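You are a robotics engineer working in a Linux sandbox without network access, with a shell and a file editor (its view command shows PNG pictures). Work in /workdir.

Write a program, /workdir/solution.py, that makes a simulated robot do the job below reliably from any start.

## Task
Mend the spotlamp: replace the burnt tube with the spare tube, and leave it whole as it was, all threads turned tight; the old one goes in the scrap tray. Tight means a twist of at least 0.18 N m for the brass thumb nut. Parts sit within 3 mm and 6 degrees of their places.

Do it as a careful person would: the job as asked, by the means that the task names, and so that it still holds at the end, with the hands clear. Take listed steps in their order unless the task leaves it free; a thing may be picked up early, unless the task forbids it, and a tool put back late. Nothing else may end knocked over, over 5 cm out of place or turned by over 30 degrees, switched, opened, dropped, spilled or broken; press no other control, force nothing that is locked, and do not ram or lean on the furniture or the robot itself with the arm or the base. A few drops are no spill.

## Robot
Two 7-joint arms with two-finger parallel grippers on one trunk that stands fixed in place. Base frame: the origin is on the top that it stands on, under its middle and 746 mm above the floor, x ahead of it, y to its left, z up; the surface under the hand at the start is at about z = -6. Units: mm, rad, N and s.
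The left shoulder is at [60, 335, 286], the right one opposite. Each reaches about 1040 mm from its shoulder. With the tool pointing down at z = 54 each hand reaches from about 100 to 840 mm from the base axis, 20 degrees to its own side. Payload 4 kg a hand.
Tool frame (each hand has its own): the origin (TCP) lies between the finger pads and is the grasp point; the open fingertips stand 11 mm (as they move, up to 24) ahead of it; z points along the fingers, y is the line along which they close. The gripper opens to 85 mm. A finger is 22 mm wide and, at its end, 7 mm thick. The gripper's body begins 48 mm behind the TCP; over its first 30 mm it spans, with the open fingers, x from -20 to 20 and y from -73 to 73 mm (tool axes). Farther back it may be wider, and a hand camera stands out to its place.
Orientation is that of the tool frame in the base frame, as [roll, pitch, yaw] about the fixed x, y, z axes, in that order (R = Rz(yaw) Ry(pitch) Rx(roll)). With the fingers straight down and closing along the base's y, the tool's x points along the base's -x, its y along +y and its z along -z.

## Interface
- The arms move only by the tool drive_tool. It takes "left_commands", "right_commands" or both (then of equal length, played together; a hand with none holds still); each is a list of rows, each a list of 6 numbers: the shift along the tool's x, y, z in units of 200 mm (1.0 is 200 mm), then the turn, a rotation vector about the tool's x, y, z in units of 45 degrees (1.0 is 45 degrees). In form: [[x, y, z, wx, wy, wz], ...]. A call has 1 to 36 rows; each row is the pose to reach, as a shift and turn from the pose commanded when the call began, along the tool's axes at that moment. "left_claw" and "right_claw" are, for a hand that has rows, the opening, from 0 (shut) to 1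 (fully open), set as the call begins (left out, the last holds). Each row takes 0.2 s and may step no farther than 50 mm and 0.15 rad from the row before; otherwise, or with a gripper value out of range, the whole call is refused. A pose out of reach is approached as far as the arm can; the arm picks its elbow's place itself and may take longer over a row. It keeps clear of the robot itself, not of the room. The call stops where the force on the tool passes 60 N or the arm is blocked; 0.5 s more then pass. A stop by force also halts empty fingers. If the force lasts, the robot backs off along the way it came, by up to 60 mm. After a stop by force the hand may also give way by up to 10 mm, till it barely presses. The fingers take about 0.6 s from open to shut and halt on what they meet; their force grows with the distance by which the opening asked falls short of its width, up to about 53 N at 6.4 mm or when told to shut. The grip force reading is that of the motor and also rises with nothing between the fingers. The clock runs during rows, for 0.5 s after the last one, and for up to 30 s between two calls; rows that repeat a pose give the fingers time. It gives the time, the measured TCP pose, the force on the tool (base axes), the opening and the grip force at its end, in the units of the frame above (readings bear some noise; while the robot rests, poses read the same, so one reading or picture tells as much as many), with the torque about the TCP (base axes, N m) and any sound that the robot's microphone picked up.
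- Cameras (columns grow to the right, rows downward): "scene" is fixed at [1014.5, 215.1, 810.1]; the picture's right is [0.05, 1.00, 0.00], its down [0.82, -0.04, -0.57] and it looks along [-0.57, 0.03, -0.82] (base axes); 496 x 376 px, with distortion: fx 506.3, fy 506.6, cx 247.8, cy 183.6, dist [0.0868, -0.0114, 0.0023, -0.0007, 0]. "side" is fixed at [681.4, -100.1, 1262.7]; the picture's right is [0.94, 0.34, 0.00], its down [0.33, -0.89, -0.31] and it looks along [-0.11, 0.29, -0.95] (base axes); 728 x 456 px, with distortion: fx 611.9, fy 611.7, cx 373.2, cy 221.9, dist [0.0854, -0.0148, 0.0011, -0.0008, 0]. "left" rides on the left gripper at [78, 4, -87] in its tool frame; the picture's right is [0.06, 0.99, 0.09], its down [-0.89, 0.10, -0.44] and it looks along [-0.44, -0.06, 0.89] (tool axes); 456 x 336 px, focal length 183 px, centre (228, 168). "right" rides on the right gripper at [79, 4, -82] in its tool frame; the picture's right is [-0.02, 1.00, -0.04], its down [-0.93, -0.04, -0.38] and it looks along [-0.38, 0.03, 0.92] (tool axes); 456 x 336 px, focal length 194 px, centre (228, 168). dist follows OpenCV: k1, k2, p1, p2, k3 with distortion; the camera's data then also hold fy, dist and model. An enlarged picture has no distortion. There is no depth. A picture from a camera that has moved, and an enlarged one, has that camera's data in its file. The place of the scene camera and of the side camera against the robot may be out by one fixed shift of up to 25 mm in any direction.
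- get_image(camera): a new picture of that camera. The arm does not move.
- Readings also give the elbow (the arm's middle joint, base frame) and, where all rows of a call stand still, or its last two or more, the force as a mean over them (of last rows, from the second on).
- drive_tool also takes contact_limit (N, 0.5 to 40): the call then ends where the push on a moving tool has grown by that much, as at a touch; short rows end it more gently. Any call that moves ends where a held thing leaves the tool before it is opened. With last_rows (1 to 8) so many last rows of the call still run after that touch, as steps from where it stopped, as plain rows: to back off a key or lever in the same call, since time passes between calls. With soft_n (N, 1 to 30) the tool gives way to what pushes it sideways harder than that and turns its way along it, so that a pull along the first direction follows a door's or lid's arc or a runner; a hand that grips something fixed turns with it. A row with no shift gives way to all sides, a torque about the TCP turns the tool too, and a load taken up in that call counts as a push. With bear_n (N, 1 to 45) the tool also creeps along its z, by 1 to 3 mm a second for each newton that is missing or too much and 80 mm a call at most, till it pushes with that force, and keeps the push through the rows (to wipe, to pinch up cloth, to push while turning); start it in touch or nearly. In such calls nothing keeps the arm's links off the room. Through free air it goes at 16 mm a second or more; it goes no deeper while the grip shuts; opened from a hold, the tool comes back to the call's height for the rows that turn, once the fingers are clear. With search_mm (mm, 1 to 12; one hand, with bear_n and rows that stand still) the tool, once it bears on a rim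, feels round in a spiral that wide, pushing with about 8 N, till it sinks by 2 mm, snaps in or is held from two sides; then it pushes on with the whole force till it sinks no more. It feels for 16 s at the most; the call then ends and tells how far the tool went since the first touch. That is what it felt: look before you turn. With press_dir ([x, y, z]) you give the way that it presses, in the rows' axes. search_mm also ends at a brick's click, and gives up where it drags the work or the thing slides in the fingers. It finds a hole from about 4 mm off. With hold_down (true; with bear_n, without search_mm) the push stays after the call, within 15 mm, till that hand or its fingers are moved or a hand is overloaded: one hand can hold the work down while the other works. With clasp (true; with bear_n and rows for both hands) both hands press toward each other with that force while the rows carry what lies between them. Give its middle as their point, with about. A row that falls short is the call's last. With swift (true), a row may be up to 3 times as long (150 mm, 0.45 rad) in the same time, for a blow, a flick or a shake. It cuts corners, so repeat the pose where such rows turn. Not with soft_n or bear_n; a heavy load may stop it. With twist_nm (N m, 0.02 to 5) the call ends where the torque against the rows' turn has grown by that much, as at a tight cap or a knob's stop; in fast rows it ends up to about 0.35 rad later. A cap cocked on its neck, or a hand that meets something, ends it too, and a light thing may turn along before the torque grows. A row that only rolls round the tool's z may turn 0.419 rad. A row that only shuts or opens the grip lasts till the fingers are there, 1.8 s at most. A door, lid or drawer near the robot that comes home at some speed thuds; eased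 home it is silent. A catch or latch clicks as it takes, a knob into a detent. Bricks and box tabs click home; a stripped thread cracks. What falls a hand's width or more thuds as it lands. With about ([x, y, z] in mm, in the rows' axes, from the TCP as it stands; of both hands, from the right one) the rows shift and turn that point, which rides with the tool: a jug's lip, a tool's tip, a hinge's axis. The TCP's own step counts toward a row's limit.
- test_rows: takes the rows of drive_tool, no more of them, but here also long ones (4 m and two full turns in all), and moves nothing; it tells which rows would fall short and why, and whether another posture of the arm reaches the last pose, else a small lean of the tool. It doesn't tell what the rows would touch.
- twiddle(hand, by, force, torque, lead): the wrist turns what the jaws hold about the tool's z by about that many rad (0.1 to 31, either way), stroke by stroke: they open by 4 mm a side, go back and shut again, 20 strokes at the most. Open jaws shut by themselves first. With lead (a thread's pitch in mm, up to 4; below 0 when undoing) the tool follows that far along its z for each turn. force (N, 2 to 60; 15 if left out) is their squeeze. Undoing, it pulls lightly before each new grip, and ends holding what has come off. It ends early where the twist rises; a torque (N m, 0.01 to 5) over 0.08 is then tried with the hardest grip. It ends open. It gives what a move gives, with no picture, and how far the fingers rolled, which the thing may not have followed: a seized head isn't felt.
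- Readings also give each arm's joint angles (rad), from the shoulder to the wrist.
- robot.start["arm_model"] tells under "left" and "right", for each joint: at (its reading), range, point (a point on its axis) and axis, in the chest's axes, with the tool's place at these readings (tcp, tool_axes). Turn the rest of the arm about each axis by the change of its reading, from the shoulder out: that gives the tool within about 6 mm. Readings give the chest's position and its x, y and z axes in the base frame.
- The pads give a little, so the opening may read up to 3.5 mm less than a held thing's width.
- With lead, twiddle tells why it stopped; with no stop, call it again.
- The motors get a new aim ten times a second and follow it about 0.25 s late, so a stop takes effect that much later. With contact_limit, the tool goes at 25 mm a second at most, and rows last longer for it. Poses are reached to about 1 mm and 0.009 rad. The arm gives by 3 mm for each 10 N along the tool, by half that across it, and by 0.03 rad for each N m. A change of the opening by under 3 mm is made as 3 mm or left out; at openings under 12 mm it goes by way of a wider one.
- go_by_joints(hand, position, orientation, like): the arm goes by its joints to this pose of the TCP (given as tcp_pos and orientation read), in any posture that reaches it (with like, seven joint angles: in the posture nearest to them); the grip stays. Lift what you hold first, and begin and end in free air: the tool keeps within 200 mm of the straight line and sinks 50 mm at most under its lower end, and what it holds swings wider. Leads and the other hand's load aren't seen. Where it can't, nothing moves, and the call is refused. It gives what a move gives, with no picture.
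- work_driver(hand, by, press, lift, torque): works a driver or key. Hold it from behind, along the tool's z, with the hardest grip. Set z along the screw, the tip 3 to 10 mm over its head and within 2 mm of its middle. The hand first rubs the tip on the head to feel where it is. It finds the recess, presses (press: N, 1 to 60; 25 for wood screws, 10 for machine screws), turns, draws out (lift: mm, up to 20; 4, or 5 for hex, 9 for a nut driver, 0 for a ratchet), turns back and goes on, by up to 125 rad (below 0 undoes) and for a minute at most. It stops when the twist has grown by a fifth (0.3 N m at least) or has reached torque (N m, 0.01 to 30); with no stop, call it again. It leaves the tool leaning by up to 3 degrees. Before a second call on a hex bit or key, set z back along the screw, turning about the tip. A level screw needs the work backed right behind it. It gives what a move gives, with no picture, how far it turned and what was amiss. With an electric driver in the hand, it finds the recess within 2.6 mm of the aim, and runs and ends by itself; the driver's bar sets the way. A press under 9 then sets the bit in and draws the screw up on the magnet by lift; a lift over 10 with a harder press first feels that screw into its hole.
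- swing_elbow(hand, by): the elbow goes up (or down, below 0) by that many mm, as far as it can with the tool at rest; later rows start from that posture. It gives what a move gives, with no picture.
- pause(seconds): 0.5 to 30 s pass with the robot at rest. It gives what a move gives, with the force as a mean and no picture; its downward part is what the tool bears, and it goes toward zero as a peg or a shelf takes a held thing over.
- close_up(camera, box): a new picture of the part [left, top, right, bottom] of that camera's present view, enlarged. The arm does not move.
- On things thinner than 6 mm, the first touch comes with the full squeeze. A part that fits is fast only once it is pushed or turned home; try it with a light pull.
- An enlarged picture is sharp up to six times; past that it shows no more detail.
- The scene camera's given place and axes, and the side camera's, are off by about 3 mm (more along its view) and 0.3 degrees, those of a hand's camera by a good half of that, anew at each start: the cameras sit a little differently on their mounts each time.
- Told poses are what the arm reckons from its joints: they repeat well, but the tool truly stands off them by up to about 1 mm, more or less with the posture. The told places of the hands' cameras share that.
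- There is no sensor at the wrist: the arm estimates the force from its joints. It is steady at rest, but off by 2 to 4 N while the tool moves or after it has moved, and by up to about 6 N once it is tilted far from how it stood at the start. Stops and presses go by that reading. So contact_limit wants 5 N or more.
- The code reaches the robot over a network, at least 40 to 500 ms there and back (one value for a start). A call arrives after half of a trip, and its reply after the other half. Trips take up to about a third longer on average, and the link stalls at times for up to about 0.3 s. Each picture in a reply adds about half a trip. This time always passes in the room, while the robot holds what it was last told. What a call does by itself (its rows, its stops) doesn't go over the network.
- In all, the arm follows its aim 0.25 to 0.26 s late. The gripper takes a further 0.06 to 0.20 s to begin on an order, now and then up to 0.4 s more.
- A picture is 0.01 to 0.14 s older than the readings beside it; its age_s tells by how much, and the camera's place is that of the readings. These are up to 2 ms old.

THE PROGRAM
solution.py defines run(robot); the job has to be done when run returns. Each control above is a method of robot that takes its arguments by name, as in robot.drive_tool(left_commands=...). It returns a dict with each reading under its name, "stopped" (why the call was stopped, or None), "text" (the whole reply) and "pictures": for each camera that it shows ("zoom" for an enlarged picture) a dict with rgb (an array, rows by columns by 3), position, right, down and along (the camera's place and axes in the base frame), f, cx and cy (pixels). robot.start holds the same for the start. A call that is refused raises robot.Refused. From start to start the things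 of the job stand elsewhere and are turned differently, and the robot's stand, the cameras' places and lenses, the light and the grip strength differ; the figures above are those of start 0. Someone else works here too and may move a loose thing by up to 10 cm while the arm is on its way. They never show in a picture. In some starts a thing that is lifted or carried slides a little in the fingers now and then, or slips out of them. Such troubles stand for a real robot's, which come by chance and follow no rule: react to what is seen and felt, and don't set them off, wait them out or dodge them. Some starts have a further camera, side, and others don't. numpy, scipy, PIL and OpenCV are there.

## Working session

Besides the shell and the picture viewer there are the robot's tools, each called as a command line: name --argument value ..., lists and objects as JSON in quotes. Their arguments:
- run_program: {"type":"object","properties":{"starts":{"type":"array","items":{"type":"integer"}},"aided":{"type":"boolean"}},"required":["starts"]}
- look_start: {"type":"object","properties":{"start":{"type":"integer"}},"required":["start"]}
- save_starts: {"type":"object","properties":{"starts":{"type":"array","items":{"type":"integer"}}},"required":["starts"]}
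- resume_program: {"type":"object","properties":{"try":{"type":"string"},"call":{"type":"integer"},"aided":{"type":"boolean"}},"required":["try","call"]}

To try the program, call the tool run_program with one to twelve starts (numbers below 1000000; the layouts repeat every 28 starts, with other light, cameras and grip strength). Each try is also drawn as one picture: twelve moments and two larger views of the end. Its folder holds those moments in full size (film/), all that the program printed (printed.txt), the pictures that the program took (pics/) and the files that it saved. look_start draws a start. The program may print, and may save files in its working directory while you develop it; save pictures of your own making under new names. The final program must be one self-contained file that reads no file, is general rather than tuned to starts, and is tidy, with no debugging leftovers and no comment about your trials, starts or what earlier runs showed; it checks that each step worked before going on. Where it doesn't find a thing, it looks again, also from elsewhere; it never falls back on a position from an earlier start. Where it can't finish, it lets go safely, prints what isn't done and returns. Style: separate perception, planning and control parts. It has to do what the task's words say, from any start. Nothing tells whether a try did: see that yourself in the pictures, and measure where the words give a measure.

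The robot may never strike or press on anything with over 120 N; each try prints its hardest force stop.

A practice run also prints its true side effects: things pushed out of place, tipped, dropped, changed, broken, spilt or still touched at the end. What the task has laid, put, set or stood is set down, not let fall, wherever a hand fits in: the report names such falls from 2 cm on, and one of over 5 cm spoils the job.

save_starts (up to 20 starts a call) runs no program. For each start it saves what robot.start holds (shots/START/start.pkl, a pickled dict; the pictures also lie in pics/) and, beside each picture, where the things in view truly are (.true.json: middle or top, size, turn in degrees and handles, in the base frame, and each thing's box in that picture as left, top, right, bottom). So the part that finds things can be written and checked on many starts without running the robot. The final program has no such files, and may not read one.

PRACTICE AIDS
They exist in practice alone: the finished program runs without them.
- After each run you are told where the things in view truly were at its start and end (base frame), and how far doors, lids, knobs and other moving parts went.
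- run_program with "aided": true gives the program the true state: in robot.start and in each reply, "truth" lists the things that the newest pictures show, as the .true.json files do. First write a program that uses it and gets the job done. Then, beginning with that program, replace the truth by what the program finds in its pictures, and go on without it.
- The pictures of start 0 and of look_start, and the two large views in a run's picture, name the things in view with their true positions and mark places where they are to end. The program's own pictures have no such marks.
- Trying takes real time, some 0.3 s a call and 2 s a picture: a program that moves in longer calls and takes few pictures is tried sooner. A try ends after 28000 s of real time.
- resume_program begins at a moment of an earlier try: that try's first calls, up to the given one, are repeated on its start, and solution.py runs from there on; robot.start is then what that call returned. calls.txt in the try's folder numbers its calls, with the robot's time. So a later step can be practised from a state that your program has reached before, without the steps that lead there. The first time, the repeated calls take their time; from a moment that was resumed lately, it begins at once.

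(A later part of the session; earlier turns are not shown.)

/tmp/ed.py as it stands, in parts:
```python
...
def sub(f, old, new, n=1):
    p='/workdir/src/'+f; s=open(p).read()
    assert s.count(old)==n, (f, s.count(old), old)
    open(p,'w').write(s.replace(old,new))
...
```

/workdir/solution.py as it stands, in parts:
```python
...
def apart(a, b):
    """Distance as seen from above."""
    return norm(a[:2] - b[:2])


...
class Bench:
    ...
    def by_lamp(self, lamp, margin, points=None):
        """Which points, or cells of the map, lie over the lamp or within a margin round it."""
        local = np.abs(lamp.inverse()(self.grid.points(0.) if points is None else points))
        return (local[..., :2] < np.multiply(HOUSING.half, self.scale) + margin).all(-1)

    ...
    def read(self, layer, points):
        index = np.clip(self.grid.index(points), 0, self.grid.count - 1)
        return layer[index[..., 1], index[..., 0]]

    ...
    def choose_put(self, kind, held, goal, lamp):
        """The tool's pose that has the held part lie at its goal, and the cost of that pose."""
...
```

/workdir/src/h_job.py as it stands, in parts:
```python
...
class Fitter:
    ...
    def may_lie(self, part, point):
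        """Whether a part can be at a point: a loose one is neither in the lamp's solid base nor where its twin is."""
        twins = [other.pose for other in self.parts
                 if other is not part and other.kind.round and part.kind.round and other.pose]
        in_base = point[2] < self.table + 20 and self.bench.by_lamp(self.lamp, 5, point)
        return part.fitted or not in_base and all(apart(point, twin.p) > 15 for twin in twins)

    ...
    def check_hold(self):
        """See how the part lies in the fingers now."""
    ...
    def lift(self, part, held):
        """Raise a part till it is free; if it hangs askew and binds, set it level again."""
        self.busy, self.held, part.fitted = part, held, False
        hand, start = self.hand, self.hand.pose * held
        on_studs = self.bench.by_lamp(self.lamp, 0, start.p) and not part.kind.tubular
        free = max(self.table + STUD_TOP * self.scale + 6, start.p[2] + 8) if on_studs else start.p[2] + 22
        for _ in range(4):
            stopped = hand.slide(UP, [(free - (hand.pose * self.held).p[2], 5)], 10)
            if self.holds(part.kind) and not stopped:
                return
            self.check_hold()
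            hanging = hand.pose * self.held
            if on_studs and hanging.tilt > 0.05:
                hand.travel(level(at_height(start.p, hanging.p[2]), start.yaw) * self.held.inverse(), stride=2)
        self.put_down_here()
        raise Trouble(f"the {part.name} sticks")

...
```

run_program --starts '[1,7,12,17,23,26]' --aided true

```text
start 1: the program ran to its end; ended at 1340 s after 398 calls; force stops 0; side effects: none; picture: runs/053_start1/film.png
truly, at the start (base frame, mm): lamp housing middle [473.0, 382.0, 35.0], turned 44.0 degrees; tube middle [495.0, 359.0, 34.0], turned 44.0 degrees; spare tube middle [729.0, 273.0, 2.0], turned 29.0 degrees; tube middle [451.0, 404.0, 34.0], turned 44.0 degrees; tube retainer middle [473.0, 382.0, 48.0], turned 44.0 degrees; filter screen middle [473.0, 382.0, 65.0], turned 44.0 degrees; safety grille middle [473.0, 382.0, 73.0], turned 44.0 degrees; brass thumb nut middle [411.0, 321.0, 71.0], turned 44.0 degrees; brass thumb nut middle [536.0, 442.0, 71.0], turned 44.0 degrees; burnt tube middle [473.0, 382.0, 34.0], turned 44.0 degrees; scrap top [655.0, 559.0, -2.0], turned -87.0 degrees; spotlamp leaflet middle [362.0, 527.0, 122.0], turned 50.0 degrees; ointment mill leaflet middle [143.0, 632.0, 122.0], turned -129.0 degrees; scrap tray middle [655.0, 559.0, 8.0], turned -87.0 degrees
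truly, at the end (base frame, mm): lamp housing middle [469.0, 382.0, 35.0], turned 45.0 degrees; tube middle [492.0, 360.0, 34.0], turned 45.0 degrees; spare tube middle [729.0, 273.0, 2.0], turned 29.0 degrees; tube middle [447.0, 405.0, 34.0], turned 45.0 degrees; tube retainer middle [470.0, 382.0, 48.0], turned 45.0 degrees; filter screen middle [470.0, 382.0, 65.0], turned 45.0 degrees; safety grille middle [470.0, 382.0, 73.0], turned 45.0 degrees; brass thumb nut middle [408.0, 321.0, 71.0], turned -92.0 degrees; brass thumb nut middle [531.0, 443.0, 71.0], turned 9.0 degrees; burnt tube middle [469.0, 383.0, 34.0], turned 45.0 degrees; scrap top [655.0, 559.0, -2.0], turned -87.0 degrees; spotlamp leaflet middle [362.0, 527.0, 122.0], turned 50.0 degrees
DROP ('far thumb nut', False) [536. 445. 129.] [([413.0, 323.0, 71.0], 0), ([536.0, 445.0, 76.0], 0)]
Setback: x.
DROP ('near thumb nut', False) [517. 336. 128.] [([608.0, 273.0, 2.0], 0), ([606.0, 313.0, 2.0], 0)]
Setback: x.
DROP ('far thumb nut', True) [520. 383. 136.] [([608.0, 271.0, 4.0], 44), ([509.0, 390.0, 73.0], 67)]
Setback: x.
DROP ('near thumb nut', True) [239. 129. 132.] [([244.0, 142.0, 2.0], 0), ([532.0, 447.0, 71.0], 0)]
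Setback: x.
The spotlamp is mended.

start 7: the program ran to its end; ended at 1319 s after 363 calls; force stops 0; side effects: none; picture: runs/053_start7/film.png
truly, at the start (base frame, mm): lamp housing middle [529.0, 46.0, 35.0], turned 54.0 degrees; tube middle [556.0, 26.0, 34.0], turned 54.0 degrees; spare tube middle [736.0, 106.0, 0.0], turned 129.0 degrees; tube middle [502.0, 65.0, 34.0], turned 54.0 degrees; tube retainer middle [529.0, 46.0, 50.0], turned 54.0 degrees; filter screen middle [529.0, 46.0, 67.0], turned 54.0 degrees; safety grille middle [529.0, 46.0, 76.0], turned 54.0 degrees; brass thumb nut middle [476.0, -28.0, 76.0], turned -147.0 degrees; brass thumb nut middle [582.0, 120.0, 75.0], turned 43.0 degrees; burnt tube middle [529.0, 46.0, 34.0], turned 54.0 degrees; scrap top [650.0, 276.0, -3.0], turned -54.0 degrees; spotlamp leaflet middle [503.0, 404.0, 132.0], turned 34.0 degrees; ointment mill leaflet middle [290.0, 552.0, 132.0], turned -147.0 degrees; scrap tray middle [650.0, 276.0, 7.0], turned -54.0 degrees
truly, at the end (base frame, mm): lamp housing middle [529.0, 46.0, 35.0], turned 54.0 degrees; tube middle [556.0, 26.0, 34.0], turned 54.0 degrees; spare tube middle [736.0, 106.0, 0.0], turned 129.0 degrees; tube middle [502.0, 65.0, 34.0], turned 55.0 degrees; tube retainer middle [529.0, 46.0, 50.0], turned 54.0 degrees; filter screen middle [529.0, 46.0, 67.0], turned 54.0 degrees; safety grille middle [529.0, 46.0, 76.0], turned 54.0 degrees; brass thumb nut middle [476.0, -28.0, 74.0], turned -153.0 degrees; brass thumb nut middle [582.0, 121.0, 74.0], turned -67.0 degrees; burnt tube middle [529.0, 46.0, 34.0], turned 54.0 degrees; scrap top [650.0, 276.0, -3.0], turned -54.0 degrees
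DROP ('far thumb nut', False) [570. 107. 132.] [([476.0, -28.0, 76.0], 0), ([582.0, 120.0, 75.0], 0)]
Setback: x.
Setback: the fingers met something on their way to the far thumb nut.
DROP ('near thumb nut', False) [432. -37. 133.] [([214.0, -56.0, 1.0], 180), ([397.0, -95.0, 1.0], 0)]
Setback: x.
Setback: the far thumb nut is no longer where it was.
DROP ('far thumb nut', True) [372. -23. 110.] [([214.0, -56.0, 1.0], 180), ([397.0, -95.0, 1.0], 0)]
Setback: x.
DROP ('near thumb nut', True) [386. -80. 138.] [([390.0, -75.0, 1.0], 0), ([582.0, 121.0, 74.0], 0)]
Setback: x.
The spotlamp is mended.

start 12: the program ran to its end; ended at 571 s after 368 calls; force stops 0; side effects: uv nut1 on the floor; picture: runs/053_start12/film.png
truly, at the start (base frame, mm): lamp housing middle [604.0, -208.0, 40.0], turned 4.0 degrees; tube middle [607.0, -241.0, 39.0], turned 4.0 degrees; spare tube middle [761.0, -358.0, 5.0], turned 4.0 degrees; tube middle [602.0, -174.0, 39.0], turned 4.0 degrees; tube retainer middle [604.0, -208.0, 54.0], turned 4.0 degrees; filter screen middle [604.0, -208.0, 72.0], turned 4.0 degrees; safety grille middle [604.0, -208.0, 81.0], turned 4.0 degrees; brass thumb nut middle [512.0, -214.0, 80.0], turned -21.0 degrees; brass thumb nut middle [697.0, -201.0, 81.0], turned 170.0 degrees; burnt tube middle [604.0, -208.0, 39.0], turned 4.0 degrees; scrap top [801.0, -142.0, 1.0], turned 31.0 degrees; spotlamp leaflet middle [563.0, 46.0, 132.0], turned 14.0 degrees; ointment mill leaflet middle [479.0, 288.0, 132.0], turned -170.0 degrees
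truly, at the end (base frame, mm): lamp housing middle [605.0, -210.0, 40.0], turned 6.0 degrees; tube middle [608.0, -244.0, 39.0], turned 6.0 degrees; spare tube middle [761.0, -358.0, 5.0], turned 4.0 degrees; tube middle [601.0, -176.0, 39.0], turned 6.0 degrees; tube retainer middle [605.0, -210.0, 54.0], turned 6.0 degrees; filter screen middle [605.0, -210.0, 72.0], turned 6.0 degrees; safety grille middle [605.0, -210.0, 81.0], turned 6.0 degrees; brass thumb nut middle [513.0, -219.0, 80.0], turned -19.0 degrees; brass thumb nut middle [203.0, -1525.0, -731.0], turned 39.0 degrees; burnt tube middle [605.0, -210.0, 39.0], turned 6.0 degrees; scrap top [801.0, -142.0, 1.0], turned 31.0 degrees; spotlamp leaflet middle [554.0, 70.0, 132.0], turned 15.0 degrees; gear guard middle [180.0, 448.0, 57.0], turned -161.0 degrees; gear guard middle [138.0, 450.0, 57.0], turned 10.0 degrees; outlet chute middle [260.0, 638.0, 33.0], turned -80.0 degrees; ointment mill leaflet middle [479.0, 288.0, 132.0], turned -170.0 degrees
DROP ('far thumb nut', False) [ 658. -259.  138.] [([512.0, -214.0, 80.0], 0), ([697.0, -201.0, 81.0], 0)]
Setback: x.
Setback: the far thumb nut is no longer where it was.
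Setback: the far thumb nut is not to be found.
Setback: the far thumb nut is not to be found.
Setback: the far thumb nut is not to be found.
Not done: take off the far thumb nut; take off the near thumb nut; screw the far thumb nut tight; screw the near thumb nut tight; leave the lamp where it stood.

start 17: the program ran to its end; ended at 1653 s after 394 calls; force stops 0; side effects: none; picture: runs/053_start17/film.png
truly, at the start (base frame, mm): lamp housing middle [550.0, -249.0, 36.0], turned -5.0 degrees; tube middle [547.0, -283.0, 34.0], turned -5.0 degrees; spare tube middle [773.0, -313.0, 14.0], turned 12.0 degrees; tube middle [553.0, -216.0, 34.0], turned -5.0 degrees; tube retainer middle [550.0, -249.0, 50.0], turned -5.0 degrees; filter screen middle [550.0, -249.0, 68.0], turned -5.0 degrees; safety grille middle [550.0, -249.0, 77.0], turned -5.0 degrees; brass thumb nut middle [458.0, -241.0, 77.0], turned 11.0 degrees; brass thumb nut middle [642.0, -258.0, 75.0], turned -5.0 degrees; burnt tube middle [550.0, -249.0, 34.0], turned -5.0 degrees; scrap top [806.0, -129.0, -4.0], turned 81.0 degrees; spotlamp leaflet middle [656.0, 96.0, 128.0], turned 6.0 degrees; scrap tray middle [806.0, -129.0, 7.0], turned 81.0 degrees; ointment mill leaflet middle [494.0, 316.0, 128.0], turned -170.0 degrees; tube rest middle [773.0, -312.0, 3.0], turned 12.0 degrees
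truly, at the end (base frame, mm): lamp housing middle [551.0, -249.0, 36.0], turned -5.0 degrees; tube middle [548.0, -283.0, 34.0], turned -5.0 degrees; spare tube middle [773.0, -313.0, 14.0], turned 12.0 degrees; tube middle [554.0, -215.0, 34.0], turned -5.0 degrees; tube retainer middle [550.0, -249.0, 50.0], turned -5.0 degrees; filter screen middle [550.0, -249.0, 68.0], turned -5.0 degrees; safety grille middle [550.0, -249.0, 77.0], turned -5.0 degrees; brass thumb nut middle [643.0, -257.0, 75.0], turned -65.0 degrees; brass thumb nut middle [458.0, -240.0, 75.0], turned 125.0 degrees; burnt tube middle [551.0, -249.0, 34.0], turned -5.0 degrees; scrap top [806.0, -129.0, -4.0], turned 81.0 degrees; gear guard middle [222.0, 484.0, 52.0], turned -166.0 degrees; gear guard middle [138.0, 500.0, 52.0], turned 15.0 degrees; clamp bar middle [267.0, 506.0, 3.0], turned -164.0 degrees; clamp bar middle [328.0, 531.0, 3.0], turned -170.0 degrees; outlet chute middle [272.0, 664.0, 29.0], turned -80.0 degrees
Setback: the far thumb nut sticks.
DROP ('far thumb nut', False) [ 354. -271.  133.] [([459.0, -241.0, 77.0], 0), ([355.0, -269.0, 0.0], 0)]
Setback: x.
DROP ('near thumb nut', False) [ 419. -277.  133.] [([416.0, -280.0, 0.0], 0), ([355.0, -269.0, 0.0], 0)]
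Setback: x.
DROP ('far thumb nut', True) [ 484. -271.  141.] [([487.0, -272.0, 75.0], 2), ([370.0, -207.0, 0.0], 0)]
Setback: x.
DROP ('near thumb nut', True) [ 409. -249.  143.] [([644.0, -257.0, 75.0], 0), ([387.0, -261.0, 0.0], 0)]
Setback: x.
The spotlamp is mended.

start 23: the program ran to its end; ended at 381 s after 118 calls; force stops 0; side effects: none; picture: runs/053_start23/film.png
truly, at the start (base frame, mm): lamp housing middle [513.0, 246.0, 40.0], turned 67.0 degrees; tube middle [543.0, 234.0, 39.0], turned 67.0 degrees; spare tube middle [612.0, 344.0, 7.0], turned -53.0 degrees; tube middle [484.0, 259.0, 39.0], turned 67.0 degrees; tube retainer middle [513.0, 246.0, 53.0], turned 67.0 degrees; filter screen middle [513.0, 246.0, 70.0], turned 67.0 degrees; safety grille middle [513.0, 246.0, 79.0], turned 67.0 degrees; brass thumb nut middle [480.0, 166.0, 77.0], turned 67.0 degrees; brass thumb nut middle [547.0, 326.0, 78.0], turned 88.0 degrees; burnt tube middle [513.0, 246.0, 39.0], turned 67.0 degrees; scrap top [660.0, 502.0, 3.0], turned 68.0 degrees; spotlamp leaflet middle [405.0, 570.0, 136.0], turned 43.0 degrees; scrap tray middle [660.0, 502.0, 13.0], turned 68.0 degrees; ointment mill leaflet middle [182.0, 675.0, 136.0], turned -137.0 degrees
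truly, at the end (base frame, mm): lamp housing middle [514.0, 246.0, 40.0], turned 67.0 degrees; tube middle [543.0, 234.0, 39.0], turned 67.0 degrees; spare tube middle [612.0, 344.0, 7.0], turned -53.0 degrees; tube middle [485.0, 258.0, 39.0], turned 67.0 degrees; tube retainer middle [514.0, 246.0, 53.0], turned 67.0 degrees; filter screen middle [514.0, 246.0, 70.0], turned 67.0 degrees; safety grille middle [514.0, 246.0, 79.0], turned 67.0 degrees; brass thumb nut middle [480.0, 166.0, 77.0], turned 68.0 degrees; brass thumb nut middle [407.0, 91.0, 7.0], turned 111.0 degrees; burnt tube middle [514.0, 246.0, 39.0], turned 67.0 degrees; scrap top [660.0, 502.0, 3.0], turned 68.0 degrees
DROP ('far thumb nut', False) [486. 224. 134.] [([480.0, 166.0, 77.0], 0), ([478.0, 212.0, 74.0], 18)]
Setback: x.
Setback: the far thumb nut does not show in the fingers as it should.
Setback: the far thumb nut does not show in the fingers as it should.
Setback: the far thumb nut does not show in the fingers as it should.
Setback: the far thumb nut does not show in the fingers as it should.
Not done: take off the far thumb nut; take off the near thumb nut; screw the far thumb nut tight; screw the near thumb nut tight; leave the lamp where it stood.

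start 26: the program ran to its end; ended at 1927 s after 434 calls; force stops 0; side effects: none; picture: runs/053_start26/film.png
truly, at the start (base frame, mm): lamp housing middle [603.0, 260.0, 39.0], turned 59.0 degrees; tube middle [632.0, 243.0, 38.0], turned 59.0 degrees; spare tube middle [907.0, 248.0, 4.0], turned 37.0 degrees; tube middle [574.0, 277.0, 38.0], turned 59.0 degrees; tube retainer middle [603.0, 260.0, 53.0], turned 59.0 degrees; filter screen middle [603.0, 260.0, 71.0], turned 59.0 degrees; safety grille middle [603.0, 260.0, 80.0], turned 59.0 degrees; brass thumb nut middle [556.0, 181.0, 78.0], turned -85.0 degrees; brass thumb nut middle [649.0, 339.0, 80.0], turned 59.0 degrees; burnt tube middle [603.0, 260.0, 38.0], turned 59.0 degrees; scrap top [792.0, 399.0, 0.0], turned 137.0 degrees; spotlamp leaflet middle [441.0, 452.0, 127.0], turned 41.0 degrees; ointment mill leaflet middle [261.0, 605.0, 127.0], turned -140.0 degrees
truly, at the end (base frame, mm): lamp housing middle [602.0, 260.0, 39.0], turned 60.0 degrees; tube middle [631.0, 243.0, 38.0], turned 60.0 degrees; spare tube middle [907.0, 248.0, 4.0], turned 37.0 degrees; tube middle [573.0, 277.0, 38.0], turned 60.0 degrees; tube retainer middle [602.0, 260.0, 53.0], turned 60.0 degrees; filter screen middle [602.0, 260.0, 71.0], turned 60.0 degrees; safety grille middle [602.0, 260.0, 80.0], turned 60.0 degrees; brass thumb nut middle [556.0, 181.0, 78.0], turned -17.0 degrees; brass thumb nut middle [648.0, 339.0, 78.0], turned 134.0 degrees; burnt tube middle [602.0, 260.0, 38.0], turned 60.0 degrees; scrap top [792.0, 399.0, 0.0], turned 137.0 degrees; spotlamp leaflet middle [441.0, 452.0, 127.0], turned 41.0 degrees; scrap tray middle [792.0, 399.0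, 11.0], turned 137.0 degrees
Setback: the far thumb nut sticks.
DROP ('far thumb nut', False) [656. 319. 136.] [([556.0, 181.0, 78.0], 0), ([677.0, 322.0, 82.0], 90)]
Setback: x.
DROP ('near thumb nut', False) [627. 144. 136.] [([630.0, 141.0, 4.0], 0), ([717.0, 165.0, 8.0], 90)]
Setback: x.
DROP ('far thumb nut', True) [316. -61.  68.] [([630.0, 141.0, 4.0], 0), ([316.0, -61.0, 4.0], 0)]
Setback: x.
Setback: the near thumb nut is no longer where it was.
DROP ('near thumb nut', True) [573.  82. 136.] [([530.0, 139.0, 4.0], 0), ([648.0, 340.0, 78.0], 0)]
Setback: x.
The spotlamp is mended.
```

```bash
cd /workdir; n=$(grep -n "SETBACK x" runs/053_start12/log.txt | head -1 | cut -d: -f1); sed -n "$((n-4)),$((n+48))p" runs/053_start12/log.txt | cut -c1-200
```

```text
  * #29 recognise GRILLE [ 604.56 -210.07   66.02] yaw 5.5 tilt 0.6 d [ 0.1  -0.36 -0.66] sup 0.94 col 0.93 ('TRUE', [604.0, -208.0, 81.0], 4.0, 0, 66.0)
114 drive r 8  t 323.6 [658.3, -259.1, 137.5] h81.0 [ 0.2 -0.1] F [0.4, 1.1, -0.8] Tz -0.03 w 24.9 g 58.9 j 1.15 j1 0.1 e562  
115 drive r 4 {'right_': 0.4} t 325.1 [631.6, -298.2, 137.9] h50.0 [-0.2  0.1] F [1.6, 0.5, -1.0] Tz 0.02 w 34.4 g 0.0 j 0.724 j1 0.0 e586  ['heard: thud, thud, thud']
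116 drive r 3 {'right_': 0.0} t 326.7 [631.7, -298.0, 137.8] h50.1 [-0.2  0.1] F [1.6, 0.5, -0.7] Tz 0.04 w 0.0 g 47.5 j 0.724 j1 0.0 e586  
  * SETBACK x
118 drive r 3 {'right_': 0.09} t 328.1 [631.7, -298.0, 137.7] h50.1 [-0.2  0.1] F [1.6, 0.4, -0.7] Tz 0.03 w 8.1 g 0.1 j 0.724 j1 0.0 e586  
119 drive r 5  t 329.7 [631.6, -297.8, 167.8] h50.1 [-0.2  0.1] F [0.9, -0.7, -2.5] Tz -0.2 w 8.1 g 0.0 j 0.73 j1 0.0 e595  
120 drive r 6 {'right_': 1.0} t 331.5 [596.5, -365.4, 78.4] h61.1 [-0.1  0.1] F [0.9, -1.0, 0.1] Tz -0.11 w 84.8 g 0.0 j 0.984 j1 -0.2 e583  
  * posture [0 0 0 0]
  * boss 0.000
122 drive r 13 {'right_': 1.0} t 334.8 [623.0, -301.9, 181.8] h3.7 [ 0.1 -0.2] F [1.2, -1.0, -0.1] Tz -0.08 w 84.8 g 0.0 j 0.028 j1 0.1 e608  
  * rated []
  * rated [(np.float64(1.0), array([ 513., -219.,   71.]))]
  * rated [(np.float64(1.0), array([ 525., -224.,   86.]))]
127 drive r 6 {'right_': 1.0} t 337.1 [495.5, -232.9, 168.0] h13.3 [-0.   0.2] F [1.7, -0.2, 0.2] Tz -0.02 w 84.8 g 0.1 j -0.005 j1 0.4 e660  
  * posture [1.22 0.88 0.95 0.78]
  * boss 0.042
  * #30 recognise NUT [ 517.16 -218.95   85.35] yaw 0.0 tilt 0.0 d [-0.23 -0.03 -0.55] sup 0.81 col 0.95 ('TRUE', [512.0, -214.0, 80.0], -21.0, 0, 72.0)
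129 drive r 14 {'right_': 1.0} t 342.6 [630.8, -273.5, 312.4] h98.9 [-0.1 -0.1] F [0.1, -0.2, -0.3] Tz 0.04 w 84.8 g 0.1 j 1.501 j1 0.1 e612  
  * rated [(np.float64(0.85), array([ 488., -224.,   -3.]))]
134 drive r 15 {'right_': 1.0} t 346.6 [439.4, -238.7, 103.9] h14.6 [-0.1  0.1] F [0.1, -0.5, 1.7] Tz 0.22 w 84.8 g 0.0 j -0.017 j1 0.4 e659  
  * posture [0.92 1.   1.19 0.97]
  * #31 recognise LYING_NUT [ 508.15 -227.85   -2.41] yaw 130.7 tilt 0.0 d [-7.31 -0.43  0.52] sup 0.85 col 0.89 ('TRUE', [512.0, -214.0, 80.0], -21.0, 0, 72.0)
  * rated [(np.float64(1.17), array([ 513., -219.,   71.]))]
  * rated [(np.float64(1.32), array([ 517., -218.,   86.]))]
136 drive r 13 {'right_': 1.0} t 351.8 [742.9, -181.2, 337.4] h13.0 [  3.8 -16.2] F [1.2, 0.3, 0.3] Tz -0.12 w 84.8 g 0.1 j 0.009 j1 0.4 e580  
  * rated [(np.float64(0.87), array([ 458., -228.,   -3.]))]
141 drive r 15 {'right_': 1.0} t 355.9 [384.3, -248.4, 78.9] h14.7 [ 0.2 -0.1] F [0.0, 0.3, 0.4] Tz 0.02 w 84.8 g 0.1 j -0.031 j1 0.5 e664  
  * posture [0 0 0 0]
  * boss 0.000
  * rated [(np.float64(0.93), array([ 512., -218.,   71.]))]
  * rated [(np.float64(1.0), array([ 523., -217.,   86.]))]
143 drive r 14 {'right_': 1.0} t 359.6 [635.4, -10.2, 339.3] h70.4 [ 4.5 -8.9] F [0.6, -0.7, -0.5] Tz -0.13 w 84.8 g 0.0 j 0.646 j1 0.9 e581  
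  * rated [(np.float64(0.66), array([527.,  -5.,  -3.]))]
148 drive r 23 {'right_': 1.0} t 365.3 [524.6, -10.8, 199.3] h-79.5 [-0.   0.1] F [1.7, 0.3, 0.1] Tz 0.12 w 84.8 g 0.1 j -1.866 j1 1.3 e609  
  * posture [0.66 0.   0.   0.78]
  * boss 0.293
  * rated [(np.float64(0.67), array([548.,   6.,  71.]))]
  * GAP 18.925
150 drive r 23 {'right_': 1.0} t 370.8 [527.7, -39.9, 177.6] h63.6 [-0.3  0. ] F [1.2, 0.3, -1.6] Tz 0.06 w 84.8 g 0.1 j 0.45 j1 1.0 e611  
  * posture [0.72 0.81 0.95 0.62]
  * rated [(np.float64(0.7), array([552.,   9.,  86.]))]
152 drive r 6 {'right_': 1.0} t 374.4 [557.1, -66.8, 166.5] h92.4 [ 0.1 -0. ] F [0.5, 0.7, -0.1] Tz 0.05 w 84.8 g 0.0 j 0.96 j1 0.8 e598  
  * posture [0.67 0.93 0.83 0.77]
154 drive r 22 {'right_': 1.0} t 381.3 [700.6, -386.6, 389.5] h-44.2 [ -0.1 -12.1] F [0.7, 0.2, -1.1] Tz -0.05 w 84.8 g 0.1 j -0.623 j1 -0.1 e602  
  * rated [(np.float64(1.04), array([ 470., -178.,   -3.]))]
159 drive r 14 {'right_': 1.0} t 385.1 [457.6, -185.7, 128.3] h20.5 [-0.1 -0. ] F [1.2, -0.7, 0.9] Tz 0.05 w 84.8 g 0.0 j -0.047 j1 0.6 e657  
  * posture [0.11 0.   0.   0.07]
  * boss 0.000
  * rated [(np.float64(1.15), array([ 512., -218.,   71.]))]
  * rated [(np.float64(1.14), array([ 521., -226.,   86.]))]
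161 drive r 6 {'right_': 1.0} t 387.1 [469.1, -240.6, 167.5] h13.7 [-0.   0.2] F [1.0, 1.5, -0.8] Tz -0.05 w 84.8 g 0.0 j -0.002 j1 0.4 e670  
  * posture [1.34 0.87 0.91 0.86]
```

```bash
cd /workdir && n=$(grep -n "SETBACK x" runs/053_start23/log.txt | head -1 | cut -d: -f1); sed -n "$((n)),\$p" runs/053_start23/log.txt | grep '\*' | cut -c1-200; for s in 17 26; do echo == $s; n=$(grep -n "sticks" runs/053_start$s/log.txt | head -1 | cut -d: -f1); sed -n "$((n-24)),$((n))p" runs/053_start$s/log.txt | cut -c1-260; done
```

```text
  * SETBACK x
  * posture [0.33 0.   0.   0.3 ]
  * boss 0.065
  * rated [(np.float64(1.05), array([468., 164.,  -0.])), (np.float64(0.91), array([464., 219.,  -0.]))]
  * rated [(np.float64(1.28), array([480., 166.,  69.])), (np.float64(1.18), array([478., 210.,  69.]))]
  * posture [1.25 1.34 1.25 0.72]
  * #13 recognise LEANING_NUT [479.04 211.46  69.07] yaw 33.0 tilt 0.0 d [-0.08 -0.01 -0.05] sup 0.92 col 0.94 ('TRUE', [478.0, 212.0, 74.0], 81.0, 18, 63.0)
  * #14 recognise LEANING_NUT [479.2  212.39  68.95] yaw 33.0 tilt 0.0 d [ 0.64  0.69 -0.12] sup 0.68 col 0.94 ('TRUE', [478.0, 212.0, 74.0], 81.0, 18, 63.0)
  * short -0.579 [0.16 0.24]
  * #15 recognise LEANING_NUT [405.84  91.76  42.77] yaw 65.5 tilt 2.4 d [ 0.32 -0.55 -2.1 ] sup 0.69 col 0.94 ('TRUE', [406.0, 92.0, 51.0], 117.0, 17, 39.0)
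  * SETBACK the far thumb nut does not show in the fingers as it should
  * #16 recognise LEANING_NUT [405.4   89.93  42.89] yaw 67.1 tilt 4.2 d [-0.58 -0.64 -2.08] sup 0.71 col 0.94 ('TRUE', [405.0, 91.0, 51.0], 117.0, 17, 39.0)
  * SETBACK the far thumb nut does not show in the fingers as it should
  * #17 recognise LEANING_NUT [406.08  90.45  42.58] yaw 62.4 tilt 2.9 d [-0.37 -0.63 -2.4 ] sup 0.68 col 0.94 ('TRUE', [406.0, 91.0, 51.0], 117.0, 16, 39.0)
  * SETBACK the far thumb nut does not show in the fingers as it should
  * #18 recognise LEANING_NUT [405.7   91.09  42.65] yaw 69.8 tilt 1.2 d [ 0.3  -0.95 -2.42] sup 0.69 col 0.94 ('TRUE', [405.0, 92.0, 51.0], 116.0, 17, 39.0)
  * SETBACK the far thumb nut does not show in the fingers as it should
  * #19 recognise LEANING_NUT [405.6   89.92  44.95] yaw 62.7 tilt 6.7 d [-0.22 -0.5  -1.12] sup 0.64 col 0.88 ('TRUE', [406.0, 91.0, 52.0], 117.0, 17, 40.0)
== 17
  * #24 watch GRILLE [ 550.09 -249.07   63.5 ] yaw -5.3 tilt 0.6 d [-0.17  0.28  1.44] sup 0.82 col 0.40 ('TRUE', [550.0, -249.0, 77.0], -5.0, 0, 62.0) REL 179
97 drive r 3  t 274.8 [642.3, -257.7, 96.4] h56.2 [-0.3 -0. ] F [-0.4, -3.4, 0.7] Tz -0.08 w 24.8 g 66.3 j 0.768 j1 0.2 e563  
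  * #25 watch GRILLE [ 550.11 -249.23   62.74] yaw -5.2 tilt 0.3 d [ 0.04 -0.16  0.68] sup 0.87 col 0.41 ('TRUE', [550.0, -249.0, 77.0], -5.0, 0, 62.0) REL -158
99 drive r 3  t 276.7 [642.4, -257.8, 96.5] h79.2 [-0.3 -0.1] F [-0.8, -4.1, 2.0] Tz -0.04 w 24.8 g 66.9 j 1.11 j1 0.1 e560  
  * #26 watch GRILLE [ 550.13 -249.43   62.28] yaw -5.0 tilt 0.5 d [ 0.04 -0.19  0.22] sup 0.67 col 0.32 ('TRUE', [550.0, -249.0, 77.0], -5.0, 0, 62.0) REL -135
101 drive r 3  t 278.6 [642.5, -257.8, 96.5] h102.1 [-0.2 -0.1] F [-5.2, -4.1, 3.3] Tz -0.03 w 24.8 g 66.6 j 1.454 j1 0.1 e556  
  * #27 watch GRILLE [ 550.22 -248.87   62.82] yaw -5.4 tilt 0.4 d [0.04 0.57 0.76] sup 0.72 col 0.42 ('TRUE', [550.0, -249.0, 77.0], -5.0, 0, 62.0) REL -112
103 drive r 3  t 280.5 [642.6, -257.7, 96.6] h124.8 [-0.2 -0.1] F [-2.3, -2.7, -0.9] Tz -0.08 w 24.8 g 66.5 j 1.796 j1 0.0 e551  
  * #28 watch GRILLE [ 550.22 -249.55   61.68] yaw -5.1 tilt 0.7 d [ 0.06 -0.68 -0.39] sup 0.87 col 0.45 ('TRUE', [550.0, -249.0, 77.0], -5.0, 0, 62.0) REL -89
105 drive r 3 {'contac': 10} t 282.4 [642.7, -257.3, 96.6] h124.8 [-0.2 -0.2] F [-0.3, -1.6, 0.4] Tz 0.04 w 24.8 g 66.6 j 1.796 j1 0.0 e551 STOP stopped in row 3 (right hand): touch 
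  * #29 recognise NUT [ 643.54 -257.99   70.17] yaw 124.8 tilt 0.3 d [-0.91 -0.25  0.08] sup 0.97 col 0.95 ('TRUE', [643.0, -257.0, 79.0], -94.0, 0, 71.0)
  * held [-0.91  0.25 -0.08] [ 0. -0. -0.]
107 drive r 3 {'contac': 10} t 283.9 [643.2, -256.2, 96.6] h124.7 [-0.1 -0.2] F [-0.2, -1.9, -3.7] Tz -0.06 w 24.8 g 66.3 j 1.794 j1 0.0 e550 STOP stopped in row 3 (right hand): touch 
  * #30 recognise NUT [ 643.91 -256.89   70.28] yaw 124.7 tilt 0.2 d [0.04 0.11 0.11] sup 0.97 col 0.95 ('TRUE', [643.0, -256.0, 79.0], -94.0, 0, 71.0)
  * held [ 0.04 -0.11 -0.11] [ 0. -0.  0.]
109 drive r 3 {'contac': 10} t 285.6 [643.0, -257.2, 96.6] h124.6 [-0.  -0.1] F [2.9, -2.3, -7.0] Tz 0.08 w 24.8 g 66.2 j 1.794 j1 0.0 e550 STOP stopped in row 3 (right hand): touch 
  * #31 recognise NUT [ 643.85 -257.57   70.38] yaw 124.6 tilt 0.1 d [ 0.13 -0.3   0.1 ] sup 0.98 col 0.95 ('TRUE', [643.0, -257.0, 79.0], -94.0, 0, 71.0)
  * held [ 0.13  0.3  -0.1 ] [ 0. -0. -0.]
111 drive r 3 {'contac': 10} t 287.3 [642.8, -255.8, 99.1] h125.1 [ 0.3 -0.3] F [3.3, -1.4, -5.6] Tz -0.08 w 24.8 g 66.6 j 1.803 j1 0.0 e552 STOP stopped in row 3 (right hand): touch 
  * #32 recognise NUT [ 643.12 -255.68   72.99] yaw 125.1 tilt 0.4 d [0.61 0.32 0.11] sup 0.99 col 0.95 ('TRUE', [643.0, -256.0, 81.0], -93.0, 1, 73.0)
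  * held [ 0.61 -0.32 -0.11] [ 0. -0.  0.]
113 drive r 36 {'contac': 10} t 289.5 [643.8, -256.3, 96.5] h125.1 [0.1 0. ] F [-0.5, -1.4, 0.4] Tz 0.07 w 24.8 g 66.7 j 1.803 j1 0.0 e549 STOP stopped in row 7 (right hand): touch 
114 drive r 3 {'right_': 0.43} t 290.9 [643.1, -255.8, 96.5] h125.1 [0.1 0. ] F [0.3, -2.3, 1.1] Tz 0.01 w 36.5 g 0.1 j 1.801 j1 0.0 e549  
115 drive r 6  t 292.8 [643.1, -255.9, 126.3] h125.1 [0.1 0. ] F [0.1, -3.7, 0.7] Tz -0.14 w 36.5 g 0.0 j 1.813 j1 0.0 e561  
  * SETBACK the far thumb nut sticks
== 26
  * #24 watch GRILLE [603.03 259.49  66.25] yaw 59.7 tilt 0.5 d [ 0.33 -0.52  0.84] sup 0.85 col 0.51 ('TRUE', [603.0, 260.0, 80.0], 59.0, 0, 65.0) REL -143
101 drive l 3  t 303.2 [648.9, 338.9, 102.4] h50.8 [-0.1 -0.5] F [2.0, 1.0, -0.9] Tz -0.22 w 24.8 g 80.6 j -0.728 j1 0.1 e565  
  * #25 watch GRILLE [602.63 260.08  66.44] yaw 59.3 tilt 0.8 d [0.3  0.65 1.03] sup 0.78 col 0.44 ('TRUE', [603.0, 260.0, 80.0], 59.0, 0, 65.0) REL -120
103 drive l 3  t 305.2 [649.0, 338.6, 102.6] h74.0 [-0.1 -0.6] F [5.4, -0.4, -0.7] Tz 0.01 w 24.8 g 80.0 j -1.077 j1 0.2 e562  
  * #26 watch GRILLE [602.83 260.45  66.88] yaw 60.0 tilt 0.9 d [0.43 0.01 1.47] sup 0.88 col 0.45 ('TRUE', [603.0, 260.0, 80.0], 59.0, 0, 65.0) REL -97
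105 drive l 3  t 307.1 [649.1, 338.6, 102.7] h96.6 [ 0.2 -0.6] F [4.5, -1.0, -2.1] Tz -0.14 w 24.8 g 80.5 j -1.421 j1 0.2 e558  
  * #27 watch GRILLE [601.86 261.27  67.41] yaw 59.6 tilt 0.5 d [0.22 1.26 2.  ] sup 0.84 col 0.51 ('TRUE', [603.0, 260.0, 80.0], 59.0, 0, 65.0) REL -74
107 drive l 3  t 309.1 [649.3, 338.6, 102.7] h119.9 [ 0.2 -0.6] F [4.3, 0.9, -0.4] Tz -0.01 w 24.8 g 81.2 j -1.775 j1 0.3 e552  
  * #28 watch GRILLE [602.82 260.4   65.72] yaw 59.4 tilt 0.9 d [-0.26 -1.27  0.31] sup 0.73 col 0.43 ('TRUE', [603.0, 260.0, 80.0], 59.0, 0, 65.0) REL -51
109 drive l 3 {'contac': 10} t 311.2 [648.2, 339.2, 102.5] h120.0 [ 0.2 -0.4] F [-0.9, 0.8, 0.7] Tz 0.03 w 24.8 g 80.7 j -1.777 j1 0.3 e552 STOP stopped in row 3 (left hand): touch 
  * #29 recognise NUT [648.03 339.69  76.06] yaw 120.0 tilt 0.4 d [0.51 0.11 0.06] sup 0.99 col 0.95 ('TRUE', [648.0, 339.0, 83.0], 9.0, 0, 75.0)
  * held [ 0.51 -0.11 -0.06] [ 0. -0.  0.]
111 drive l 3 {'contac': 10} t 312.9 [648.2, 339.2, 102.5] h119.9 [ 0.2 -0.3] F [0.4, 0.7, -0.3] Tz 0.02 w 24.8 g 80.6 j -1.775 j1 0.3 e552 STOP stopped in row 3 (left hand): touch 
  * #30 recognise NUT [647.94 339.76  76.12] yaw 119.9 tilt 0.4 d [0.11 0.01 0.06] sup 0.99 col 0.95 ('TRUE', [648.0, 339.0, 83.0], 9.0, 0, 75.0)
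  * held [ 0.11 -0.01 -0.06] [ 0. -0. -0.]
113 drive l 3 {'contac': 10} t 314.6 [648.2, 339.2, 102.5] h119.9 [ 0.3 -0.1] F [0.4, 1.2, -0.9] Tz 0.03 w 24.8 g 80.4 j -1.778 j1 0.3 e551 STOP stopped in row 3 (left hand): touch 
  * #31 recognise NUT [648.29 339.61  76.18] yaw 119.9 tilt 0.3 d [-0.41 -0.3   0.06] sup 0.99 col 0.95 ('TRUE', [648.0, 339.0, 83.0], 9.0, 0, 76.0)
  * held [-0.41  0.3  -0.06] [ 0. -0.  0.]
115 drive l 3 {'contac': 10} t 316.3 [648.2, 339.2, 102.5] h119.9 [ 0.3 -0.1] F [0.4, 0.9, -0.5] Tz 0.03 w 24.8 g 80.3 j -1.778 j1 0.3 e551 STOP stopped in row 3 (left hand): touch 
  * #32 recognise NUT [648.25 339.58  76.22] yaw 119.9 tilt 0.3 d [-0.01  0.05  0.03] sup 1.00 col 0.95 ('TRUE', [648.0, 339.0, 83.0], 9.0, 0, 76.0)
  * held [-0.01 -0.05 -0.03] [ 0. -0. -0.]
117 drive l 36 {'contac': 10} t 318.1 [648.2, 339.2, 102.5] h119.9 [ 0.3 -0.1] F [0.3, 0.9, 0.2] Tz 0.01 w 24.8 g 80.7 j -1.778 j1 0.3 e551 STOP stopped in row 4 (left hand): touch 
118 drive l 3 {'left_c': 0.43} t 319.6 [648.4, 338.7, 102.4] h119.9 [-0.2 -0.2] F [0.9, 0.9, 0.0] Tz 0.05 w 36.4 g 0.0 j -1.773 j1 0.2 e552  
119 drive l 5  t 321.3 [648.1, 338.8, 132.1] h119.9 [-0.2 -0.2] F [0.2, -1.6, -0.3] Tz -0.1 w 36.4 g 0.0 j -1.787 j1 0.3 e564  
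  * SETBACK the far thumb nut sticks
```

```bash
cd /workdir && cat > /tmp/e.py <<'E'
exec(open('/workdir/dev/ed.py').read())
sub('h_job.py','all(apart(point, twin.p) > 15 for twin in twins)','all(apart(point, twin.p) > 19 for twin in twins)')
sub('h_job.py','''        self.check_hold()
        return self.bench.choose_put(kind, self.held, goal, self.lamp)[0]
''','''        if not kind.round or self.bench.by_lamp(self.lamp, 0, goal.p):   # a nut may be laid aside however it is held
            self.check_hold()
        return self.bench.choose_put(kind, self.held, goal, self.lamp)[0]
''')
E
python3 /tmp/e.py && python3 dev/build.py dev && grep -c "however it is held" solution.py && python3 -c "import solution" && rm -f log.txt
```

```text
1
```

run_program --starts '[129,135,136,105]' --aided true

```text
start 129: the program ran to its end; ended at 707 s after 174 calls; force stops 0; side effects: none; picture: runs/054_start129/film.png
truly, at the start (base frame, mm): lamp housing middle [550.0, -249.0, 36.0], turned -5.0 degrees; tube middle [547.0, -283.0, 34.0], turned -5.0 degrees; spare tube middle [773.0, -313.0, 14.0], turned 12.0 degrees; tube middle [553.0, -216.0, 34.0], turned -5.0 degrees; tube retainer middle [550.0, -249.0, 50.0], turned -5.0 degrees; filter screen middle [550.0, -249.0, 68.0], turned -5.0 degrees; safety grille middle [550.0, -249.0, 77.0], turned -5.0 degrees; brass thumb nut middle [458.0, -241.0, 77.0], turned 11.0 degrees; brass thumb nut middle [642.0, -258.0, 75.0], turned -5.0 degrees; burnt tube middle [550.0, -249.0, 34.0], turned -5.0 degrees; scrap top [806.0, -129.0, -4.0], turned 81.0 degrees; spotlamp leaflet middle [656.0, 96.0, 128.0], turned 6.0 degrees; ointment mill leaflet middle [494.0, 316.0, 128.0],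 turned -170.0 degrees
truly, at the end (base frame, mm): lamp housing middle [553.0, -249.0, 36.0], turned -4.0 degrees; tube middle [551.0, -284.0, 34.0], turned -4.0 degrees; spare tube middle [773.0, -313.0, 14.0], turned 12.0 degrees; tube middle [556.0, -216.0, 34.0], turned -4.0 degrees; tube retainer middle [290.0, -165.0, 3.0], turned -5.0 degrees; filter screen middle [219.0, -12.0, 4.0], turned -5.0 degrees; safety grille middle [290.0, -164.0, 7.0], turned -5.0 degrees; brass thumb nut middle [346.0, -341.0, 0.0], turned 79.0 degrees; brass thumb nut middle [354.0, -269.0, 0.0], turned 156.0 degrees; burnt tube middle [554.0, -250.0, 34.0], turned -4.0 degrees; scrap top [806.0, -129.0, -4.0], turned 81.0 degrees; gear guard middle [222.0, 484.0, 52.0], turned -166.0 degrees; gear guard middle [138.0, 500.0, 52.0], turned 15.0 degrees; clamp bar middle [328.0, 531.0, 3.0], turned -170.0 degrees; outlet chute middle [272.0, 664.0, 29.0], turned -80.0 degrees; ointment mill leaflet middle [494.0, 316.0, 128.0], turned -170.0 degrees
Setback: there is no room on the table to lay the parts aside.
Setback: there is no room on the table to lay the parts aside.
Setback: there is no room on the table to lay the parts aside.
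Setback: there is no room on the table to lay the parts aside.
Setback: there is no room on the table to lay the parts aside.
Not done: take off the tube retainer; put the burnt tube in the scrap tray; fit the spare tube; put back the tube retainer; put back the filter screen; put back the safety grille; screw the far thumb nut tight; screw the near thumb nut tight; leave the lamp where it stood.

start 135: the program ran to its end; ended at 1450 s after 428 calls; force stops 0; side effects: none; picture: runs/054_start135/film.png
truly, at the start (base frame, mm): lamp housing middle [513.0, 247.0, 40.0], turned 67.0 degrees; tube middle [543.0, 234.0, 39.0], turned 67.0 degrees; spare tube middle [612.0, 344.0, 7.0], turned -53.0 degrees; tube middle [484.0, 259.0, 39.0], turned 67.0 degrees; tube retainer middle [513.0, 247.0, 53.0], turned 67.0 degrees; filter screen middle [513.0, 247.0, 70.0], turned 67.0 degrees; safety grille middle [513.0, 247.0, 79.0], turned 67.0 degrees; brass thumb nut middle [480.0, 167.0, 77.0], turned 67.0 degrees; brass thumb nut middle [547.0, 327.0, 78.0], turned 88.0 degrees; burnt tube middle [513.0, 247.0, 39.0], turned 67.0 degrees; scrap top [660.0, 503.0, 3.0], turned 68.0 degrees; spotlamp leaflet middle [405.0, 570.0, 136.0], turned 43.0 degrees; ointment mill leaflet middle [182.0, 675.0, 136.0], turned -137.0 degrees; scrap tray middle [660.0, 503.0, 13.0], turned 68.0 degrees
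truly, at the end (base frame, mm): lamp housing middle [513.0, 247.0, 40.0], turned 67.0 degrees; tube middle [543.0, 234.0, 39.0], turned 67.0 degrees; spare tube middle [513.0, 247.0, 39.0], turned 67.0 degrees; tube middle [484.0, 259.0, 39.0], turned 67.0 degrees; tube retainer middle [513.0, 247.0, 53.0], turned 67.0 degrees; filter screen middle [513.0, 246.0, 70.0], turned 68.0 degrees; safety grille middle [514.0, 247.0, 78.0], turned 67.0 degrees; brass thumb nut middle [480.0, 167.0, 77.0], turned -116.0 degrees; brass thumb nut middle [547.0, 327.0, 77.0], turned -105.0 degrees; burnt tube middle [661.0, 502.0, 11.0], turned -22.0 degrees; scrap top [661.0, 503.0, 3.0], turned 68.0 degrees
The spotlamp is mended.

start 136: the program ran to its end; ended at 1493 s after 425 calls; force stops 0; side effects: none; picture: runs/054_start136/film.png
truly, at the start (base frame, mm): lamp housing middle [516.0, 190.0, 32.0], turned 57.0 degrees; tube middle [543.0, 172.0, 31.0], turned 57.0 degrees; spare tube middle [810.0, 218.0, -1.0], turned 47.0 degrees; tube middle [489.0, 207.0, 31.0], turned 57.0 degrees; tube retainer middle [516.0, 190.0, 46.0], turned 57.0 degrees; filter screen middle [516.0, 190.0, 63.0], turned 57.0 degrees; safety grille middle [516.0, 190.0, 71.0], turned 57.0 degrees; brass thumb nut middle [468.0, 117.0, 70.0], turned 103.0 degrees; brass thumb nut middle [564.0, 263.0, 71.0], turned 149.0 degrees; burnt tube middle [516.0, 190.0, 31.0], turned 57.0 degrees; scrap top [663.0, 360.0, -5.0], turned -11.0 degrees; spotlamp leaflet middle [494.0, 536.0, 130.0], turned 42.0 degrees; scrap tray middle [663.0, 360.0, 5.0], turned -11.0 degrees; ointment mill leaflet middle [250.0, 642.0, 130.0], turned -140.0 degrees; tube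 rest middle [808.0, 318.0, 1.0], turned 45.0 degrees
truly, at the end (base frame, mm): lamp housing middle [510.0, 193.0, 32.0], turned 57.0 degrees; tube middle [536.0, 175.0, 31.0], turned 57.0 degrees; spare tube middle [510.0, 194.0, 31.0], turned 57.0 degrees; tube middle [483.0, 211.0, 31.0], turned 57.0 degrees; tube retainer middle [510.0, 192.0, 46.0], turned 57.0 degrees; filter screen middle [510.0, 193.0, 63.0], turned 57.0 degrees; safety grille middle [510.0, 192.0, 71.0], turned 57.0 degrees; brass thumb nut middle [462.0, 119.0, 69.0], turned -68.0 degrees; brass thumb nut middle [558.0, 266.0, 69.0], turned -6.0 degrees; burnt tube middle [664.0, 359.0, 2.0], turned -101.0 degrees; scrap top [663.0, 360.0, -5.0], turned -11.0 degrees
The spotlamp is mended.

start 105: the program ran to its end; ended at 1695 s after 427 calls; force stops 0; side effects: none; picture: runs/054_start105/film.png
truly, at the start (base frame, mm): lamp housing middle [399.0, 367.0, 40.0], turned 60.0 degrees; tube middle [428.0, 351.0, 39.0], turned 60.0 degrees; spare tube middle [643.0, 470.0, 19.0], turned -118.0 degrees; tube middle [371.0, 384.0, 39.0], turned 60.0 degrees; tube retainer middle [399.0, 367.0, 54.0], turned 60.0 degrees; filter screen middle [399.0, 367.0, 72.0], turned 60.0 degrees; safety grille middle [399.0, 367.0, 80.0], turned 60.0 degrees; brass thumb nut middle [355.0, 289.0, 78.0], turned 60.0 degrees; brass thumb nut middle [443.0, 446.0, 78.0], turned 60.0 degrees; burnt tube middle [399.0, 367.0, 39.0], turned 60.0 degrees; scrap top [527.0, 601.0, 2.0], turned -98.0 degrees; scrap tray middle [527.0, 601.0, 13.0], turned -98.0 degrees; spotlamp leaflet middle [241.0, 595.0, 121.0], turned 48.0 degrees; tube rest middle [643.0, 470.0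, 8.0], turned 62.0 degrees
truly, at the end (base frame, mm): lamp housing middle [399.0, 367.0, 40.0], turned 60.0 degrees; tube middle [428.0, 351.0, 39.0], turned 60.0 degrees; spare tube middle [399.0, 368.0, 39.0], turned -120.0 degrees; tube middle [371.0, 384.0, 39.0], turned 60.0 degrees; tube retainer middle [399.0, 368.0, 54.0], turned 60.0 degrees; filter screen middle [400.0, 367.0, 72.0], turned 60.0 degrees; safety grille middle [399.0, 368.0, 80.0], turned 60.0 degrees; brass thumb nut middle [354.0, 289.0, 78.0], turned -19.0 degrees; brass thumb nut middle [443.0, 446.0, 78.0], turned -26.0 degrees; burnt tube middle [527.0, 601.0, 10.0], turned -9.0 degrees; scrap top [527.0, 601.0, 2.0], turned -98.0 degrees; spotlamp leaflet middle [241.0, 595.0, 121.0], turned 48.0 degrees
The spotlamp is mended.
```

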